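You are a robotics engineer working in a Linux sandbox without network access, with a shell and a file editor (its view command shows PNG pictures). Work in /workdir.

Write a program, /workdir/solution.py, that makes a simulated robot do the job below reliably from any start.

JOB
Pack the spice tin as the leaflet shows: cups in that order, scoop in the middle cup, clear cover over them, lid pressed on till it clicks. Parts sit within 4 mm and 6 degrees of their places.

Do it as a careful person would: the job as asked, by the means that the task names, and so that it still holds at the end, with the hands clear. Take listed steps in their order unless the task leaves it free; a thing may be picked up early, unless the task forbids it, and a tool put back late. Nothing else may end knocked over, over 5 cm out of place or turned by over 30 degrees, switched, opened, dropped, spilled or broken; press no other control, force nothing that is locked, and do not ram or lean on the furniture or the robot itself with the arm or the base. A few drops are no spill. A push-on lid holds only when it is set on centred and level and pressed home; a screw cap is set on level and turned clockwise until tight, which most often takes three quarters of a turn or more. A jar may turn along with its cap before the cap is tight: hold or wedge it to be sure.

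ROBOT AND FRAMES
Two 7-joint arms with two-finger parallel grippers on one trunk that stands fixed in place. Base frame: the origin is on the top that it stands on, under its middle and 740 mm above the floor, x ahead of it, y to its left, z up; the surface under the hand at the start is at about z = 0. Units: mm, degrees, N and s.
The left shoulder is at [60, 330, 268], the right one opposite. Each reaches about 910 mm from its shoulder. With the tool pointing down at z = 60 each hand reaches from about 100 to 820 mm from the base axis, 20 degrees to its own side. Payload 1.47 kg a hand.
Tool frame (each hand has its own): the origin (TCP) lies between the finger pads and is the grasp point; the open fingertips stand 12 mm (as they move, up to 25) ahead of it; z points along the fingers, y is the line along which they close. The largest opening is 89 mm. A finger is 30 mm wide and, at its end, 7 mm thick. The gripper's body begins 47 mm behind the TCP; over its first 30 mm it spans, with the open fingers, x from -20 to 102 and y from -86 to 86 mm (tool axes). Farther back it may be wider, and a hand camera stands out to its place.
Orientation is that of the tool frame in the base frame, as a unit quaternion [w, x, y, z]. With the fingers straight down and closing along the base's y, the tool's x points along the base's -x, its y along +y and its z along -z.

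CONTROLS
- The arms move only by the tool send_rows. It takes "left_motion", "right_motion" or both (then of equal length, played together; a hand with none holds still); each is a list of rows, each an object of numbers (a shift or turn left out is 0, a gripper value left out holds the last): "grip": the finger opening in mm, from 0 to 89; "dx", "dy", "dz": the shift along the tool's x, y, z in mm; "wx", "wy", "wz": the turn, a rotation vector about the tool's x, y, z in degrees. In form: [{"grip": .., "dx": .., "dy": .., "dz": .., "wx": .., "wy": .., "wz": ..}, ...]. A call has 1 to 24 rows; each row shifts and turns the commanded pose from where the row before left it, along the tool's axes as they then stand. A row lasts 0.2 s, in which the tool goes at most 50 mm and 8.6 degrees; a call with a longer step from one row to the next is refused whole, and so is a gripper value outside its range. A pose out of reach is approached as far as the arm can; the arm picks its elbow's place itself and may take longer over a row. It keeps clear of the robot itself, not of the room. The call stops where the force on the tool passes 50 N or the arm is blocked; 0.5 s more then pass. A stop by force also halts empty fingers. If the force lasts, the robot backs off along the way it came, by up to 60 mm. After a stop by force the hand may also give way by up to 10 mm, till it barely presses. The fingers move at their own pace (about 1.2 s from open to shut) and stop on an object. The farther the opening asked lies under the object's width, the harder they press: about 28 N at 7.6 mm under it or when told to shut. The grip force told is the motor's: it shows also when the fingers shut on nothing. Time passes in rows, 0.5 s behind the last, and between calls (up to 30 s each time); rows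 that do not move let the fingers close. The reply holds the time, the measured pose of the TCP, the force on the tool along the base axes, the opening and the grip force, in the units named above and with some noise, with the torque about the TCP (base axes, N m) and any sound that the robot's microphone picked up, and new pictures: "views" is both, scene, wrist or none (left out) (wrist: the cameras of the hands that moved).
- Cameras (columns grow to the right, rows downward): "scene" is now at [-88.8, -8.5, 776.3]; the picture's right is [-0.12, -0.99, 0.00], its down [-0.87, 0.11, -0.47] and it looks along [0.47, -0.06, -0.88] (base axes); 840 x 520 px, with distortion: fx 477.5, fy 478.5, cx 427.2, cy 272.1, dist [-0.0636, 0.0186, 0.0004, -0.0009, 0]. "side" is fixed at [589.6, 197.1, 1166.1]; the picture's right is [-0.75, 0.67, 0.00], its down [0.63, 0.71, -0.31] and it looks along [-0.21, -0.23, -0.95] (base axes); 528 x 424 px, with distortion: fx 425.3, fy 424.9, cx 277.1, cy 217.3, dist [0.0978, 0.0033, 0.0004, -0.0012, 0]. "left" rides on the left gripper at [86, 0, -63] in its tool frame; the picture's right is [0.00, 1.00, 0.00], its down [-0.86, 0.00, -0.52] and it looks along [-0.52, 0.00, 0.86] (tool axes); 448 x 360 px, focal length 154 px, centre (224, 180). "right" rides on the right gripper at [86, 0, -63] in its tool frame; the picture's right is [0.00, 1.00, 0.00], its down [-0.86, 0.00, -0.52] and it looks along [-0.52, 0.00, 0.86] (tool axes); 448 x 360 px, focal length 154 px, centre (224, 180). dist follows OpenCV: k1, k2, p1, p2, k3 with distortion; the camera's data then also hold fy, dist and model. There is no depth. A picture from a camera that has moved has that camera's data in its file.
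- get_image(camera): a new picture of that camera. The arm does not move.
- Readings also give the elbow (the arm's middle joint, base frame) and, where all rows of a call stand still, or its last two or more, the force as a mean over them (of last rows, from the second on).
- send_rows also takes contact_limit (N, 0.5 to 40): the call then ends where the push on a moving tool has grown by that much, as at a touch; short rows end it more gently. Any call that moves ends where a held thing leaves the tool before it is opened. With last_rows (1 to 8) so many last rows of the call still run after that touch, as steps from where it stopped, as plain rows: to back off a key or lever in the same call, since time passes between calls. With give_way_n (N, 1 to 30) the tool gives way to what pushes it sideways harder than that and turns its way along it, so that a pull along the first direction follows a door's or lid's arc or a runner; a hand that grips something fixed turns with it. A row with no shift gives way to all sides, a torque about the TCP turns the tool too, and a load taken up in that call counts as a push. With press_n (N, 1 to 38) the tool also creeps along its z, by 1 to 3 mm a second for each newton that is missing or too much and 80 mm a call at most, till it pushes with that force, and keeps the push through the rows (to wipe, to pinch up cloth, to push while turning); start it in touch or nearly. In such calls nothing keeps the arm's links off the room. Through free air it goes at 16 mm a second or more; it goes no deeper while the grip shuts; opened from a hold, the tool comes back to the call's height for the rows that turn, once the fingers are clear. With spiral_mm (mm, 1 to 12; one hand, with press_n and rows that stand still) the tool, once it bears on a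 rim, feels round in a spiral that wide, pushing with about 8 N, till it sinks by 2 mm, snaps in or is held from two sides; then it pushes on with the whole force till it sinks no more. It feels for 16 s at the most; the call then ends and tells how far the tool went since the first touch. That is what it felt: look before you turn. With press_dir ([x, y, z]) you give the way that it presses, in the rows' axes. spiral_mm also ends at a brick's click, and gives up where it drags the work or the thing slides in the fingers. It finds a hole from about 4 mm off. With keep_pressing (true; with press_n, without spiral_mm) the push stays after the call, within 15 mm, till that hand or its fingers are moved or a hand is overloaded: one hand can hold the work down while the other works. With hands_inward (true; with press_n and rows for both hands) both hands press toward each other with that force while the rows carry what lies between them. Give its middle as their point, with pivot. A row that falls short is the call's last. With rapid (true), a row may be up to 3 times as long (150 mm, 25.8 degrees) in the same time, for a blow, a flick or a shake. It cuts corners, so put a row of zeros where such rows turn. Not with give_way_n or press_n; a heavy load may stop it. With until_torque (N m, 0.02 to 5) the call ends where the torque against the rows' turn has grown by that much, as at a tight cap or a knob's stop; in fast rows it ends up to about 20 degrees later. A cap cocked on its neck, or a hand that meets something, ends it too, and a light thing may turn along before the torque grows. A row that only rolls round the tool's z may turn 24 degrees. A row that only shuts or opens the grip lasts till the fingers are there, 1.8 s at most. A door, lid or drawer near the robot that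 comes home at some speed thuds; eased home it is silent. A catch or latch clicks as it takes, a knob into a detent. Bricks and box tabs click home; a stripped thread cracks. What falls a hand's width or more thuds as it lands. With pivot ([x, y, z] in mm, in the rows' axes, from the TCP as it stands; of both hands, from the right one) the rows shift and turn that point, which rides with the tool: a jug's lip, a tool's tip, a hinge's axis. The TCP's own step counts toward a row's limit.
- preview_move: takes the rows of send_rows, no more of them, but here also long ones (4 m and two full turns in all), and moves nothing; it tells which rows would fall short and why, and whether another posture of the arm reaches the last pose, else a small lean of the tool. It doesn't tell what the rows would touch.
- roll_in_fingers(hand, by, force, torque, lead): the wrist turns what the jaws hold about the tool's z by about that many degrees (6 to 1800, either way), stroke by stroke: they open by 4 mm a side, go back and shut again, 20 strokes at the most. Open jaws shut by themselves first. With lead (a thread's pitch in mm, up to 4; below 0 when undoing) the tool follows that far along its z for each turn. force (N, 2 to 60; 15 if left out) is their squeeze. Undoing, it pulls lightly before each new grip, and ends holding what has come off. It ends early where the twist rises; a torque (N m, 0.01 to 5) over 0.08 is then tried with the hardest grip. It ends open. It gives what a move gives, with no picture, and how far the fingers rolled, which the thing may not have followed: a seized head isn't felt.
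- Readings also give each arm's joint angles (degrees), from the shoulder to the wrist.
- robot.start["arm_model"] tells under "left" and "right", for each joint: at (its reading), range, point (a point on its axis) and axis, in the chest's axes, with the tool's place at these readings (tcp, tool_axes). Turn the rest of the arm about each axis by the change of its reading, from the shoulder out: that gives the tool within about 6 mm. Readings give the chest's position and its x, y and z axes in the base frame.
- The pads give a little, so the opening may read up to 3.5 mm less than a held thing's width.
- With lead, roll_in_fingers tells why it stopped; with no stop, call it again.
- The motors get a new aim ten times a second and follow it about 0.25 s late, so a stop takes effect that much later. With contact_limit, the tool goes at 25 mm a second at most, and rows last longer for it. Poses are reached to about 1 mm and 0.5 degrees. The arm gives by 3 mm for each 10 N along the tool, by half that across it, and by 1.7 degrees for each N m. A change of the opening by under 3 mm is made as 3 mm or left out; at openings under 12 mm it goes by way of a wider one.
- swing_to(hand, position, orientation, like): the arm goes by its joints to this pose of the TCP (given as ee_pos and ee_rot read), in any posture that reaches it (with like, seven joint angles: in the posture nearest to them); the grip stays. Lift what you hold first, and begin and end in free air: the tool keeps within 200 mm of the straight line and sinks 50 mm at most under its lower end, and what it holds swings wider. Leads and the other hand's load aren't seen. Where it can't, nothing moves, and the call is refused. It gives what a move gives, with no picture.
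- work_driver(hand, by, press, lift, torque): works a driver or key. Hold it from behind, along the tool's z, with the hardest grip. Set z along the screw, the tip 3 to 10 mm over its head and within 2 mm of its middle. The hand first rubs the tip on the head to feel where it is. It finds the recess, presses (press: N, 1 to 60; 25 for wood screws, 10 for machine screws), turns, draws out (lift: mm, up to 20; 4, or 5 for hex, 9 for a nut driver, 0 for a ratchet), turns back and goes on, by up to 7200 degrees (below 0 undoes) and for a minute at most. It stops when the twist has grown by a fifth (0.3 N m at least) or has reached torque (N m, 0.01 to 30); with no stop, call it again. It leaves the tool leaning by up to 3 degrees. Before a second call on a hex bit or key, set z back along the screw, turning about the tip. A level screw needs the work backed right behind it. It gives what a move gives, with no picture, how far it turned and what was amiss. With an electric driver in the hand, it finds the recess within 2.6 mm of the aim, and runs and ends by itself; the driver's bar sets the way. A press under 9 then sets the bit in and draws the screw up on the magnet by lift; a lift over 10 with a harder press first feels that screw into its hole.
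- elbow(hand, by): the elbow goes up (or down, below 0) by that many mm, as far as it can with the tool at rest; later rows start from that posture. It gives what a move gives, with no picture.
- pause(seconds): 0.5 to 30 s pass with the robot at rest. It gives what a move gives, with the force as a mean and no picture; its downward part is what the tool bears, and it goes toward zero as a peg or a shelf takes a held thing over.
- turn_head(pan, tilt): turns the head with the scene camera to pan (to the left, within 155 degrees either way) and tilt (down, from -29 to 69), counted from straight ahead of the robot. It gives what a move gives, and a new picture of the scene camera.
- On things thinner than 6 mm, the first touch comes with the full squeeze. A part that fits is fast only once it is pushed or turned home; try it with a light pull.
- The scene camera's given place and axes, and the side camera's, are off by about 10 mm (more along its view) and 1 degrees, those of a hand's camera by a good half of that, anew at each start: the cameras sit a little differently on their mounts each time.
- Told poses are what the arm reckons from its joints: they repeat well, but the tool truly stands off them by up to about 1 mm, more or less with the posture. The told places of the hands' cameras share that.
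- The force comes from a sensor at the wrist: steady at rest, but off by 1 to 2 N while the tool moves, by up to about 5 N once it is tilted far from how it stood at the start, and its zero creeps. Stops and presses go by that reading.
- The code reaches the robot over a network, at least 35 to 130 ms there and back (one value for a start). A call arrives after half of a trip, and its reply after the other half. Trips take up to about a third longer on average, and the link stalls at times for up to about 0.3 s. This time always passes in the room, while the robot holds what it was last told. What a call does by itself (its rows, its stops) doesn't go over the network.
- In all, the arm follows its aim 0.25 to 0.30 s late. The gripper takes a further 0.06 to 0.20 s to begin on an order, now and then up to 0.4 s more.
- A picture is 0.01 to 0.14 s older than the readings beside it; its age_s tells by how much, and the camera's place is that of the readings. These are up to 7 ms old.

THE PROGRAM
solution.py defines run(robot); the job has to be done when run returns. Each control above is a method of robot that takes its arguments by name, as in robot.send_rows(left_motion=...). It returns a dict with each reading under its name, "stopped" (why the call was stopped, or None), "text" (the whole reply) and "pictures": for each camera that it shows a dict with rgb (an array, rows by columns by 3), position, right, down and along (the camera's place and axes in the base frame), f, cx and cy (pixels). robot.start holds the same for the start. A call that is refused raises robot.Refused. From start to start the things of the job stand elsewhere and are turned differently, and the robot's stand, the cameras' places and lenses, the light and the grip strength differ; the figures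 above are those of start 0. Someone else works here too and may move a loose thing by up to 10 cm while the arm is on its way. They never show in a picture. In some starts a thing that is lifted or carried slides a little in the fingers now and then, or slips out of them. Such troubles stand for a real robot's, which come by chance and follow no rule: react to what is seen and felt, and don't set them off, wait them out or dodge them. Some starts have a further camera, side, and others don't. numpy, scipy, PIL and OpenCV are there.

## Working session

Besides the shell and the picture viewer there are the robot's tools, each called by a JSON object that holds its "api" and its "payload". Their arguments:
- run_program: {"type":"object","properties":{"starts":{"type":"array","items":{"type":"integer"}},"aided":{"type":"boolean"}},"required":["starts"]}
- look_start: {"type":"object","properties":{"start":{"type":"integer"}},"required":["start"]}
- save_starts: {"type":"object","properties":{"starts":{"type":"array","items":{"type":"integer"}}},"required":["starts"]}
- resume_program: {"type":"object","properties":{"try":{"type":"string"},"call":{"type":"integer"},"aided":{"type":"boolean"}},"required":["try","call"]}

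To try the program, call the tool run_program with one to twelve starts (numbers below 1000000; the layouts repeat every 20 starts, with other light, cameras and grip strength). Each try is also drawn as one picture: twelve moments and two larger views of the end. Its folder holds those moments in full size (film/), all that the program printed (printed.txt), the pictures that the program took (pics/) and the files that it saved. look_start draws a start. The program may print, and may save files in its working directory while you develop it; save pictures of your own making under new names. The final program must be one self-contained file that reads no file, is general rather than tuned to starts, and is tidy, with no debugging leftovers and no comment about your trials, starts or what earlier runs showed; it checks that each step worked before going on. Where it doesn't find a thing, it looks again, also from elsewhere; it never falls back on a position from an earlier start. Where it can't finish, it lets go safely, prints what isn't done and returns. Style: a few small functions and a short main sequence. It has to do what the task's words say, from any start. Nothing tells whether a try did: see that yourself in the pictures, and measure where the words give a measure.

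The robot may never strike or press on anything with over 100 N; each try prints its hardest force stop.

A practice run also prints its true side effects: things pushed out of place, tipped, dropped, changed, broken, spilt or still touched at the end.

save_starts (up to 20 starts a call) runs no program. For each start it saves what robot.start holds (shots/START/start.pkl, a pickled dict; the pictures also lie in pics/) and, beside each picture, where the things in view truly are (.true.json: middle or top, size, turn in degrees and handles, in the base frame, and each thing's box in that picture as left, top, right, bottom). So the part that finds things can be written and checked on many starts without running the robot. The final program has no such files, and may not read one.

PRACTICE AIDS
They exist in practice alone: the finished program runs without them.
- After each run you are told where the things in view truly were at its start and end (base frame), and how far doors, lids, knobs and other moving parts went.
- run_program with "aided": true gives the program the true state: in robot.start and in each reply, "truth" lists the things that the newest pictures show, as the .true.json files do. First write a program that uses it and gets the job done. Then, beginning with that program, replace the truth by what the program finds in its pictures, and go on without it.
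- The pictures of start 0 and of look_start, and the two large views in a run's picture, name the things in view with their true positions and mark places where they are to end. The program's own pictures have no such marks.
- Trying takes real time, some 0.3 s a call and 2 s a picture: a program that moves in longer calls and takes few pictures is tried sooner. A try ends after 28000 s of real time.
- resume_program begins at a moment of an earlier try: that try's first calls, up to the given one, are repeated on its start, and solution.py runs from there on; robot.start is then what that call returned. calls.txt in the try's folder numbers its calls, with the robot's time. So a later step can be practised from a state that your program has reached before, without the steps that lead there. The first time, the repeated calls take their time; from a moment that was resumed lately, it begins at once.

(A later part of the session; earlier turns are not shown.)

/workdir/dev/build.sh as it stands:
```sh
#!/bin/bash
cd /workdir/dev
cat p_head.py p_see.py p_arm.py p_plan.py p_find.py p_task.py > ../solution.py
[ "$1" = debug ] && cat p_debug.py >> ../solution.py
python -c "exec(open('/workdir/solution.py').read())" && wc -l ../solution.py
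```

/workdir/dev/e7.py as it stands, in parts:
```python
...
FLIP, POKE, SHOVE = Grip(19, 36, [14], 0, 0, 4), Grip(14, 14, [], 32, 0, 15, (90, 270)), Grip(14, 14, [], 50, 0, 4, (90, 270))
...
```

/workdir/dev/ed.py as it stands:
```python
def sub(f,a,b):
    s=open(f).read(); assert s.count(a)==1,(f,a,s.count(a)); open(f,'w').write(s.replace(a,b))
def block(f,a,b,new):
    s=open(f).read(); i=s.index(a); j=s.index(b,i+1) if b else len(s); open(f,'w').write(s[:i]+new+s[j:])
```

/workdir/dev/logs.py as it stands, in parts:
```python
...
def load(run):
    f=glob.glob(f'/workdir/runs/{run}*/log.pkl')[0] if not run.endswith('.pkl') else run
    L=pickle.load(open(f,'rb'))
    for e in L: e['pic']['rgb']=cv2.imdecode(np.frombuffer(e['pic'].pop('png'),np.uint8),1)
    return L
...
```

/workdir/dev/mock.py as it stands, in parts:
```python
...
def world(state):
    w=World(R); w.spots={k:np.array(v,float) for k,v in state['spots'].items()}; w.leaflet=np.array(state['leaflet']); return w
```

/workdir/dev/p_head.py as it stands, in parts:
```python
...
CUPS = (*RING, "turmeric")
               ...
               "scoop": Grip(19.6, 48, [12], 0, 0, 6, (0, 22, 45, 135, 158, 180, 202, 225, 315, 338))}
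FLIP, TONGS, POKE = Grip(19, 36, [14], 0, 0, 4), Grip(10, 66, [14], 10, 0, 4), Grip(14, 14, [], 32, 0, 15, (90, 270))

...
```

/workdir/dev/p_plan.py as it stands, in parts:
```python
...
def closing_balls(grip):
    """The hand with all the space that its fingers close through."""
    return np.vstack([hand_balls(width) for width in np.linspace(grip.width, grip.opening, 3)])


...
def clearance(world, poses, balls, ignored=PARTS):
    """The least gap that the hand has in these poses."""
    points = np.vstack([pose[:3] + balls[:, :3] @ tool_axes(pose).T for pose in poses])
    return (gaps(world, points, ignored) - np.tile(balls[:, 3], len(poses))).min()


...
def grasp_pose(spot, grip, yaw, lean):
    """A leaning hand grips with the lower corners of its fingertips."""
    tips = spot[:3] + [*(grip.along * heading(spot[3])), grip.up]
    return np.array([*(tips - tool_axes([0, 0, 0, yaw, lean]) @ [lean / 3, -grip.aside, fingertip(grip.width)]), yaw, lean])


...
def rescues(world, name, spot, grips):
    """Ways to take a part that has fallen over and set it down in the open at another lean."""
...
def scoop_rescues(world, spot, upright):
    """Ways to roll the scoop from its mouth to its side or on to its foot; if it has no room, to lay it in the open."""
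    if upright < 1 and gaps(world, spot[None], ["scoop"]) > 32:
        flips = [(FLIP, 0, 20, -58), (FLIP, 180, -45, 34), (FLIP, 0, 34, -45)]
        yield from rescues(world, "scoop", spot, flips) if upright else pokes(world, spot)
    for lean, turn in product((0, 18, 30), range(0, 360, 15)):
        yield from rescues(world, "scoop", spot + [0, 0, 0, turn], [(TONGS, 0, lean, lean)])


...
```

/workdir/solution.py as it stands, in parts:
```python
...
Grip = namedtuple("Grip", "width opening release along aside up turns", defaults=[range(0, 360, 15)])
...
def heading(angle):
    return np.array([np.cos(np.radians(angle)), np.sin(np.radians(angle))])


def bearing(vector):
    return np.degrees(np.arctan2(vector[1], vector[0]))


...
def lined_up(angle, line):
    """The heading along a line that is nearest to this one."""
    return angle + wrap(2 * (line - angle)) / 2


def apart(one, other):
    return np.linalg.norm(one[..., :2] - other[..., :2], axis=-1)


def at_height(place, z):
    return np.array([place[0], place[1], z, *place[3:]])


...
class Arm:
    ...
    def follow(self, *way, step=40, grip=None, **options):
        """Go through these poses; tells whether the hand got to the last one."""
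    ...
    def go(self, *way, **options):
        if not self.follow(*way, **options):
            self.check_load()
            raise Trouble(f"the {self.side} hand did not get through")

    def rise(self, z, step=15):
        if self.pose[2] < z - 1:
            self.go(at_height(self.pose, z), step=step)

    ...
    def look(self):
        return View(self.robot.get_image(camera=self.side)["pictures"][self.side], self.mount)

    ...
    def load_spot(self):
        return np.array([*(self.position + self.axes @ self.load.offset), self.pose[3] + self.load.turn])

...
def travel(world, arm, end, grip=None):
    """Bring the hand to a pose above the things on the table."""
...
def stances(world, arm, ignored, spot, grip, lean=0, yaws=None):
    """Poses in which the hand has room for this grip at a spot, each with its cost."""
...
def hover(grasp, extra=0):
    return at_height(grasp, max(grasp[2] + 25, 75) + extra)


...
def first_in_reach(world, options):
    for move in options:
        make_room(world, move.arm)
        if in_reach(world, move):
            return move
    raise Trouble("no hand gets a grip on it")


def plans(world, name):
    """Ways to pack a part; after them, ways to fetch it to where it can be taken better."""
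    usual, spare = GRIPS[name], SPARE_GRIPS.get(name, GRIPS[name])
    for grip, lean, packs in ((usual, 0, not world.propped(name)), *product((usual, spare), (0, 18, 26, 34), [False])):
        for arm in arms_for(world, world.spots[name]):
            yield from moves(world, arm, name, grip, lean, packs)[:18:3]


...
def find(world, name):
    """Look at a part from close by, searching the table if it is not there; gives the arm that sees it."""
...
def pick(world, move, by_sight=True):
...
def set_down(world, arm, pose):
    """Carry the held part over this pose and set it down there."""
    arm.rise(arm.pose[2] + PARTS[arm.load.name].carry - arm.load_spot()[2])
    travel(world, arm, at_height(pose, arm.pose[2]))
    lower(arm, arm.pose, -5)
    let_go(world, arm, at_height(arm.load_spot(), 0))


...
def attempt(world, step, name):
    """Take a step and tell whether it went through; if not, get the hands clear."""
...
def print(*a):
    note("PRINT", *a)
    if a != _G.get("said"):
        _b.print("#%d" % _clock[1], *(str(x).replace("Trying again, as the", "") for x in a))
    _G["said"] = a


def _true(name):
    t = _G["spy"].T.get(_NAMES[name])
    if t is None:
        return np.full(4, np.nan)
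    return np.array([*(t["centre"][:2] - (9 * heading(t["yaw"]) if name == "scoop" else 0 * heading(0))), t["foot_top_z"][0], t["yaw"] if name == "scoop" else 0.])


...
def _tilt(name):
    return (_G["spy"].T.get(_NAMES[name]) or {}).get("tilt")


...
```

{"api": "resume_program", "payload": {"try": "033_start69", "call": 448, "aided": true}}

```text
start 69: the program ran to its end; ended at 761 s after 170 calls; force stops 0; side effects: none; picture: runs/059_start69/film.png
truly, at the start (base frame, mm): round spice tin middle [340.0, 50.0, 24.0], turned -90.0 degrees; turmeric cup middle [426.0, 199.0, 20.0], turned -13.0 degrees; chilli powder cup middle [197.0, 453.0, 20.0], turned -116.0 degrees; mustard seed cup middle [425.0, -161.0, 20.0], turned -137.0 degrees; urad dal cup middle [103.0, 76.0, 20.0], turned -132.0 degrees; cumin seed cup middle [189.0, -30.0, 20.0], turned -137.0 degrees; fennel seed cup middle [287.0, -124.0, 20.0], turned 17.0 degrees; red lentil cup middle [234.0, 193.0, 20.0], turned 153.0 degrees; brass spice scoop middle [414.0, -81.0, 6.0], turned 126.0 degrees; clear inner cover middle [461.0, 408.0, 8.0], turned -151.0 degrees; spice tin lid middle [400.0, -348.0, 24.0], turned -80.0 degrees; leaflet middle [639.0, 52.0, 133.0], turned -89.0 degrees
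truly, at the end (base frame, mm): round spice tin middle [340.0, 50.0, 24.0], turned -90.0 degrees; turmeric cup middle [340.0, 50.0, 24.0], turned 23.0 degrees; chilli powder cup middle [398.0, 50.0, 24.0], turned 170.0 degrees; mustard seed cup middle [368.0, 102.0, 24.0], turned -138.0 degrees; urad dal cup middle [311.0, 99.0, 24.0], turned 171.0 degrees; cumin seed cup middle [282.0, 49.0, 24.0], turned -138.0 degrees; fennel seed cup middle [312.0, 0.0, 24.0], turned 16.0 degrees; red lentil cup middle [369.0, 0.0, 24.0], turned -162.0 degrees; brass spice scoop middle [340.0, -58.0, 6.0], turned 131.0 degrees; clear inner cover middle [461.0, 408.0, 8.0], turned -151.0 degrees; spice tin lid middle [400.0, -348.0, 24.0], turned -80.0 degrees; leaflet middle [639.0, 52.0, 133.0], turned -89.0 degrees
#41 DROP 0 0 [373.0, -75.0, 6.0] 127
#56 FIT n5 tilt 0/0 up 0.0 off 1 score 33
#92 DROP 1 0 [391.0, -156.0, 6.0] 209
#107 FIT n5 tilt 0/0 up 0.0 off 1 score 39
#154 DROP 2 0 [340.0, -58.0, 6.0] 114
#169 FIT n5 tilt 0/0 up 0.0 off 2 score 23
#170 BAD len 0.3, fen 0.8, cum 1.1, ura 0.8, mus 2.3, chi 0.5, tur 0.0, sco 108.0 z-30 -139deg, cov 377.9 z-44, lid 402.5 z-40 turn 0
END t 759 cpu 7.5
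```

```bash
cd /workdir/dev; cat > x_one.py <<'EOF'


_STATES = {0: _STATES[529.1]}


def resumed(world):
    world.spots["scoop"] = np.array([378., -35, 0, 0])
    attempt(world, turn_up, "scoop")
    for k in range(2):
        find(world, "scoop")
        move = first_in_reach(world, (m for m in plans(world, "scoop") if not m.packs))
        pick(world, move)
        arm = move.arm
        tin = world.spots["tin"]
        # lay it against the wall, handle along the wall
        out = bearing(arm.load_spot()[:2] - tin[:2])
        pose = np.array([*(tin[:2] + 116 * heading(out)), 90, lined_up(arm.pose[3], out + 90 - arm.load.turn), 0])
        set_down(world, arm, pose)
        spot = at_height(world.spots["scoop"], 0); spot[3] = out
        for _, start in stances(world, arm, ["scoop"], spot, Grip(14, 14, [], 32, 0, 4, (90, 270)))[:1]:
            travel(world, arm, hover(start), grip=14)
            arm.go(start, step=5)
            arm.follow(start - [*(25 * heading(out)), 0, 0, 0], step=2, contact_limit=1.5)
            arm.rise(110)
        arm.look()
        print("LAID", _tilt("scoop"), round(float(apart(_true("scoop"), tin))), any(plans(world, "scoop")))
        attempt(world, turn_up, "scoop")
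EOF
./build.sh debug; cat x_res.py x_one.py >> ../solution.py
```

```text
1337 ../solution.py
```

{"api": "resume_program", "payload": {"try": "058_start69", "call": 506, "aided": true}}

```text
start 69: the program ran to its end; ended at 755 s after 107 calls; force stops 0; side effects: none; picture: runs/060_start69/film.png
truly, at the start (base frame, mm): round spice tin middle [340.0, 50.0, 24.0], turned -90.0 degrees; turmeric cup middle [426.0, 199.0, 20.0], turned -13.0 degrees; chilli powder cup middle [197.0, 453.0, 20.0], turned -116.0 degrees; mustard seed cup middle [425.0, -161.0, 20.0], turned -137.0 degrees; urad dal cup middle [103.0, 76.0, 20.0], turned -132.0 degrees; cumin seed cup middle [189.0, -30.0, 20.0], turned -137.0 degrees; fennel seed cup middle [287.0, -124.0, 20.0], turned 17.0 degrees; red lentil cup middle [234.0, 193.0, 20.0], turned 153.0 degrees; brass spice scoop middle [414.0, -81.0, 6.0], turned 126.0 degrees; clear inner cover middle [461.0, 408.0, 8.0], turned -151.0 degrees; spice tin lid middle [400.0, -348.0, 24.0], turned -80.0 degrees; leaflet middle [639.0, 52.0, 133.0], turned -89.0 degrees
truly, at the end (base frame, mm): round spice tin middle [340.0, 50.0, 24.0], turned -90.0 degrees; turmeric cup middle [340.0, 50.0, 24.0], turned 23.0 degrees; chilli powder cup middle [398.0, 50.0, 24.0], turned 170.0 degrees; mustard seed cup middle [368.0, 102.0, 24.0], turned -138.0 degrees; urad dal cup middle [311.0, 99.0, 24.0], turned 171.0 degrees; cumin seed cup middle [282.0, 49.0, 24.0], turned -138.0 degrees; fennel seed cup middle [312.0, 0.0, 24.0], turned 16.0 degrees; red lentil cup middle [369.0, 0.0, 24.0], turned -162.0 degrees; brass spice scoop middle [378.0, -35.0, 8.0], turned 40.0 degrees; clear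 inner cover middle [461.0, 408.0, 8.0], turned -151.0 degrees; spice tin lid middle [400.0, -348.0, 24.0], turned -80.0 degrees; leaflet middle [639.0, 52.0, 133.0], turned -89.0 degrees
#15 FIT n5 tilt 180/90 up -0.0 off 3 score 20
#15 Trying again, as no hand gets a grip on it.
#107 Traceback (most recent call last):
  File "solution.py", line 1328, in run
    _run(spy)
    ~~~~^^^^^
  File "solution.py", line 1352, in _run
    resumed(world)
    ~~~~~~~^^^^^^^
  File "solution.py", line 1363, in resumed
    move = first_in_reach(world, (m for m in plans(world, "scoop") if not m.packs))
  File "solution.py", line 1280, in new
    r = old(*a, **k)
  File "solution.py", line 681, in first_in_reach
    raise Trouble("no hand gets a grip on it")
<run_path>.Trouble: no hand gets a grip on it

END t 754 cpu 15.1
```

```bash
cd /workdir/dev; cat s47.py | head -40; cat mock.py | head -40
```

```text
import sys
from mock import *
import mock, common
from data import NAMES
Arm.can_follow=lambda self,way:True
mock.make_room=lambda w,a:None
rng=np.random.default_rng(int(sys.argv[1])); n=bad=0
for s in range(int(sys.argv[1]),20,2):
    T=common.truth(s)
    lf=T['leaflet']; yaw=lf['yaw']+90
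    spots={k:[*T[v]['centre'][:2],0,0] for k,v in NAMES.items() if v in T}
    if s==2: spots['chilli']=[142,497,0,0]
    for name in CUPS:
        if name not in spots: continue
        for k in range(4):
            w=world(dict(spots=spots,leaflet=[*(np.array(lf['centre'][:2])-96*heading(yaw)),0,yaw]))
            for o in ORDER[:ORDER.index(name)]:
                if o in w.spots: w.spots[o]=w.place(o); w.packed.add(o)
            for a in w.arms: a.pose=a.rest.copy(); a.position=a.pose[:3]; a.parked=True
            tin=w.spots['tin']; p=w.spots[name]+rng.uniform(0,0.7)*(tin-w.spots[name]); p[:2]+=rng.uniform(0,110)*heading(rng.uniform(0,360)); h=rng.uniform(-180,180)
            if apart(p,tin)<117: p[:2]=tin[:2]+117*unit(p[:2]-tin[:2]); h=bearing((p-tin)[:2])+rng.choice([90,-90])
            if gaps(w,p[None,:3]+[0,0,5],[name])[0]<28: continue
            axis=np.array([*(0.995*heading(h)),0.1]); mouth=np.array([*p[:2],26])+20*axis; w.spots[name]=np.append(mouth-20*(axis+[0,0,1]),0); n+=1
            try: first_in_reach(w,rescues(w,name,mouth,axis))
            except Trouble as t: bad+=1; print(s,name,p[:2],round(h),'tin',round(apart(p,tin)),'base',[round(apart(p,a.base)) for a in w.arms],'fixed',round(fixed_gaps(w,p[None,:3]+[0,0,5])[0]),str(t)[:12],flush=True)
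print(bad,n)
import numpy as np,pickle
exec(''.join(open('/workdir/dev/p_%s.py'%k).read() for k in 'head see arm plan find task'.split()))
np.set_printoptions(suppress=True,precision=1,linewidth=170)
class R: start=pickle.load(open('/workdir/shots/0/start.pkl','rb'))
def world(state):
    w=World(R); w.spots={k:np.array(v,float) for k,v in state['spots'].items()}; w.leaflet=np.array(state['leaflet']); return w
```

```bash
cd /workdir/dev; cat > s50.py <<'EOF'
from mock import *
exec(open('x_res.py').read().split('def _run')[0])
w=world(_STATES[529.1]); tin=w.spots['tin']
for gap in (3,5.4,8,10,14):
  for lean in (0,6,10,18):
    out=[]
    for along in (6,10,13,16,19):
        p=np.array([*(tin[:2]+(88.5+gap)*heading(-70)),0,-70]); g=Grip(10,66,[14],along,0,4)
        out.append(round(clearance(w,[grasp_pose(p,g,-70,lean)],closing_balls(g),['scoop',*CUPS]),1))
    print(gap,lean,out)
EOF
python s50.py
```

```text
3 0 [np.float64(-9.0), np.float64(-9.0), np.float64(-6.1), np.float64(-3.1), np.float64(-0.2)]
3 6 [np.float64(-8.2), np.float64(-6.0), np.float64(-3.1), np.float64(-0.1), np.float64(2.8)]
3 10 [np.float64(-7.4), np.float64(-4.0), np.float64(-1.0), np.float64(2.0), np.float64(4.9)]
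3 18 [np.float64(-5.7), np.float64(-4.5), np.float64(-2.5), np.float64(0.5), np.float64(3.4)]
5.4 0 [np.float64(-9.0), np.float64(-6.7), np.float64(-3.7), np.float64(-0.8), np.float64(2.2)]
5.4 6 [np.float64(-7.6), np.float64(-3.6), np.float64(-0.7), np.float64(2.2), np.float64(5.2)]
5.4 10 [np.float64(-5.5), np.float64(-1.6), np.float64(1.4), np.float64(4.3), np.float64(7.3)]
5.4 18 [np.float64(-5.0), np.float64(-3.1), np.float64(-0.1), np.float64(2.8), np.float64(5.8)]
8 0 [np.float64(-8.0), np.float64(-4.1), np.float64(-1.2), np.float64(1.8), np.float64(4.7)]
8 6 [np.float64(-5.0), np.float64(-1.1), np.float64(1.9), np.float64(4.8), np.float64(7.8)]
8 10 [np.float64(-3.0), np.float64(1.0), np.float64(3.9), np.float64(6.9), np.float64(9.9)]
8 18 [np.float64(-4.5), np.float64(-0.5), np.float64(2.4), np.float64(5.4), np.float64(8.4)]
10 0 [np.float64(-6.1), np.float64(-2.2), np.float64(0.8), np.float64(3.7), np.float64(6.7)]
10 6 [np.float64(-3.1), np.float64(0.9), np.float64(3.8), np.float64(6.8), np.float64(9.7)]
10 10 [np.float64(-1.0), np.float64(3.0), np.float64(5.9), np.float64(8.9), np.float64(11.8)]
10 18 [np.float64(-2.5), np.float64(1.5), np.float64(4.4), np.float64(7.4), np.float64(10.4)]
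14 0 [np.float64(-2.2), np.float64(1.8), np.float64(4.7), np.float64(7.7), np.float64(10.6)]
14 6 [np.float64(0.9), np.float64(4.8), np.float64(7.8), np.float64(10.7), np.float64(13.7)]
14 10 [np.float64(3.0), np.float64(6.9), np.float64(9.9), np.float64(12.8), np.float64(15.8)]
14 18 [np.float64(1.5), np.float64(5.4), np.float64(8.4), np.float64(11.4), np.float64(14.4)]
```

```bash
cd /workdir/dev; cat > e3.py <<'EOF'
from ed import *
sub('p_plan.py','''    for lean, turn in product((0, 18, 30), range(0, 360, 15)):
        yield from rescues(world, "scoop", spot + [0, 0, 0, turn], [(TONGS, 0, lean, lean)])
''','''    for lean, along, turn in product((10, 28), (5, 12, 17), range(0, 360, 15)):
        yield from rescues(world, "scoop", spot + [0, 0, 0, turn], [(TONGS._replace(along=along), 0, lean, lean)])
''')
sub('p_head.py','Grip(10, 66, [14], 10, 0, 4)','Grip(10, 66, [14], 0, 0, 3.5)')
EOF
python e3.py; ./build.sh debug; cat x_res.py x_one.py >> ../solution.py
```

```text
1337 ../solution.py
```

{"api": "resume_program", "payload": {"try": "058_start69", "call": 506, "aided": true}}

```text
start 69: the program ran to its end; ended at 977 s after 253 calls; force stops 0; side effects: none; picture: runs/061_start69/film.png
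truly, at the start (base frame, mm): round spice tin middle [340.0, 50.0, 24.0], turned -90.0 degrees; turmeric cup middle [426.0, 199.0, 20.0], turned -13.0 degrees; chilli powder cup middle [197.0, 453.0, 20.0], turned -116.0 degrees; mustard seed cup middle [425.0, -161.0, 20.0], turned -137.0 degrees; urad dal cup middle [103.0, 76.0, 20.0], turned -132.0 degrees; cumin seed cup middle [189.0, -30.0, 20.0], turned -137.0 degrees; fennel seed cup middle [287.0, -124.0, 20.0], turned 17.0 degrees; red lentil cup middle [234.0, 193.0, 20.0], turned 153.0 degrees; brass spice scoop middle [414.0, -81.0, 6.0], turned 126.0 degrees; clear inner cover middle [461.0, 408.0, 8.0], turned -151.0 degrees; spice tin lid middle [400.0, -348.0, 24.0], turned -80.0 degrees; leaflet middle [639.0, 52.0, 133.0], turned -89.0 degrees
truly, at the end (base frame, mm): round spice tin middle [326.0, 67.0, 24.0], turned -93.0 degrees; turmeric cup middle [327.0, 66.0, 24.0], turned 20.0 degrees; chilli powder cup middle [385.0, 63.0, 24.0], turned 166.0 degrees; mustard seed cup middle [357.0, 116.0, 24.0], turned -141.0 degrees; urad dal cup middle [300.0, 116.0, 24.0], turned 168.0 degrees; cumin seed cup middle [269.0, 68.0, 24.0], turned -141.0 degrees; fennel seed cup middle [297.0, 18.0, 24.0], turned 13.0 degrees; red lentil cup middle [353.0, 15.0, 24.0], turned -165.0 degrees; brass spice scoop middle [369.0, -112.0, 6.0], turned -130.0 degrees; clear inner cover middle [461.0, 408.0, 8.0], turned -151.0 degrees; spice tin lid middle [400.0, -348.0, 24.0], turned -80.0 degrees; leaflet middle [639.0, 52.0, 133.0], turned -89.0 degrees
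#15 FIT n5 tilt 180/90 up -0.0 off 3 score 21
#47 FIT n5 tilt 90/90 up -0.3 off 2 score 20
#68 FIT n5 tilt 0/0 up 0.0 off 1 score 36
#103 LAID 0 97 False
#118 FIT n5 tilt 0/0 up 0.0 off 2 score 22
#156 FIT n5 tilt 0/0 up 0.0 off 1 score 35
#191 LAID 0 98 False
#214 FIT n5 tilt 0/0 up 0.0 off 3 score 22
#252 FIT n5 tilt 0/0 up 0.0 off 2 score 35
#253 BAD len 2.8, fen 0.8, cum 1.1, ura 2.9, mus 2.4, chi 4.3, tur 1.4, sco 184.1 z-30 -40deg, cov 366.8 z-44, lid 421.5 z-40 turn 0
END t 976 cpu 13.4
```

```bash
cd /workdir; grep -E "PLAN|FIT|TRUTH|PRINT|STOPPED|HEARD|grip " runs/061_start69/notes.txt | sed 's/array//g; s/  */ /g' | cut -c1-170 | head -70
```

```text
 622.4 #15 PRINT FIT n5 tilt 180/90 up -0.0 off 3 score 21
 622.4 #16 PLAN scoop right 10 [374.5 -57.4 28.6 -77. 10. ] [ 380.9 -119.5 90.5 -30. 10. ] ASIDE
 639.6 #22 TRUTH moved round spice tin [340.0, 50.0, 24.0] [327.0, 66.0, 24.0] -90.0 -93.0
 639.6 #22 TRUTH moved brass spice scoop [378.0, -35.0, 8.0] [369.0, -31.0, 8.0] 40.0 102.0
 639.6 #22 grip -2 11.3
 653.0 #29 grip 24.9 25.0
 673.5 #47 PRINT FIT n5 tilt 90/90 up -0.3 off 2 score 20
 673.5 #48 PLAN scoop right 14 [380.4 -81.6 40. 154. 0. ] [ 363.8 -115.8 98. 154. 0. ] ASIDE
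 685.3 #52 TRUTH moved brass spice scoop [357.0, -106.0, 8.0] [353.0, -113.0, 6.0] 150.0 134.0
 701.5 #68 PRINT FIT n5 tilt 0/0 up 0.0 off 1 score 36
 705.8 #73 PLAN scoop right 19.6 [ 354.5 -114.1 32.3 -50. 0. ] [ 360. -129. 90.3 90. 0. ] ASIDE
 715.3 #81 grip 7.6 19.5
 729.0 #88 grip 22.1 21.8
 732.5 #91 grip 25.3 25.4
 735.7 #94 grip 34.4 33.9
 747.5 #101 TRUTH moved brass spice scoop [354.0, -66.0, 6.0] [351.0, -49.0, 6.0] -173.0 -164.0
 749.6 #103 PRINT LAID 0 97 False
 767.1 #118 PRINT FIT n5 tilt 0/0 up 0.0 off 2 score 22
 785.5 #126 PLAN scoop right 10 [362.4 -64.4 28.6 -85. 10. ] [ 380.9 -119.5 90.5 -30. 10. ] ASIDE
 795.1 #131 TRUTH moved brass spice scoop [351.0, -49.0, 6.0] [361.0, -47.0, 6.0] -164.0 -162.0
 795.1 #131 grip -2 36.7
 809.2 #138 grip 50.7 50.7
 829.7 #156 PRINT FIT n5 tilt 0/0 up 0.0 off 1 score 35
 833.5 #161 PLAN scoop right 19.6 [ 366.6 -111.6 32.3 72.6 0. ] [ 370. -119. 90.3 90. 0. ] ASIDE
 844.5 #169 grip 7.6 19.5
 858.2 #176 grip 22.1 21.8
 861.6 #179 grip 25.3 25.4
 864.9 #182 grip 34.4 33.9
 876.6 #189 TRUTH moved brass spice scoop [362.0, -65.0, 6.0] [358.0, -48.0, 6.0] -170.0 -166.0
 878.7 #191 PRINT LAID 0 98 False
 912.9 #214 PRINT FIT n5 tilt 0/0 up 0.0 off 3 score 22
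 931.7 #222 PLAN scoop right 10 [373.5 -57.8 28.6 -70. 10. ] [ 380.9 -119.5 90.5 -30. 10. ] ASIDE
 941.6 #227 TRUTH moved brass spice scoop [358.0, -48.0, 6.0] [368.0, -44.0, 6.0] -166.0 -170.0
 941.6 #227 grip -2 37.1
 955.1 #234 grip 51.1 51.1
 975.6 #252 PRINT FIT n5 tilt 0/0 up 0.0 off 2 score 35
 975.6 #253 PRINT BAD len 2.8, fen 0.8, cum 1.1, ura 2.9, mus 2.4, chi 4.3, tur 1.4, sco 184.1 z-30 -40deg, cov 366.8 z-44, lid 421.5 z-40 turn 0
```

```bash
cd /workdir/dev; ./build.sh debug
```

```text
1337 ../solution.py
```

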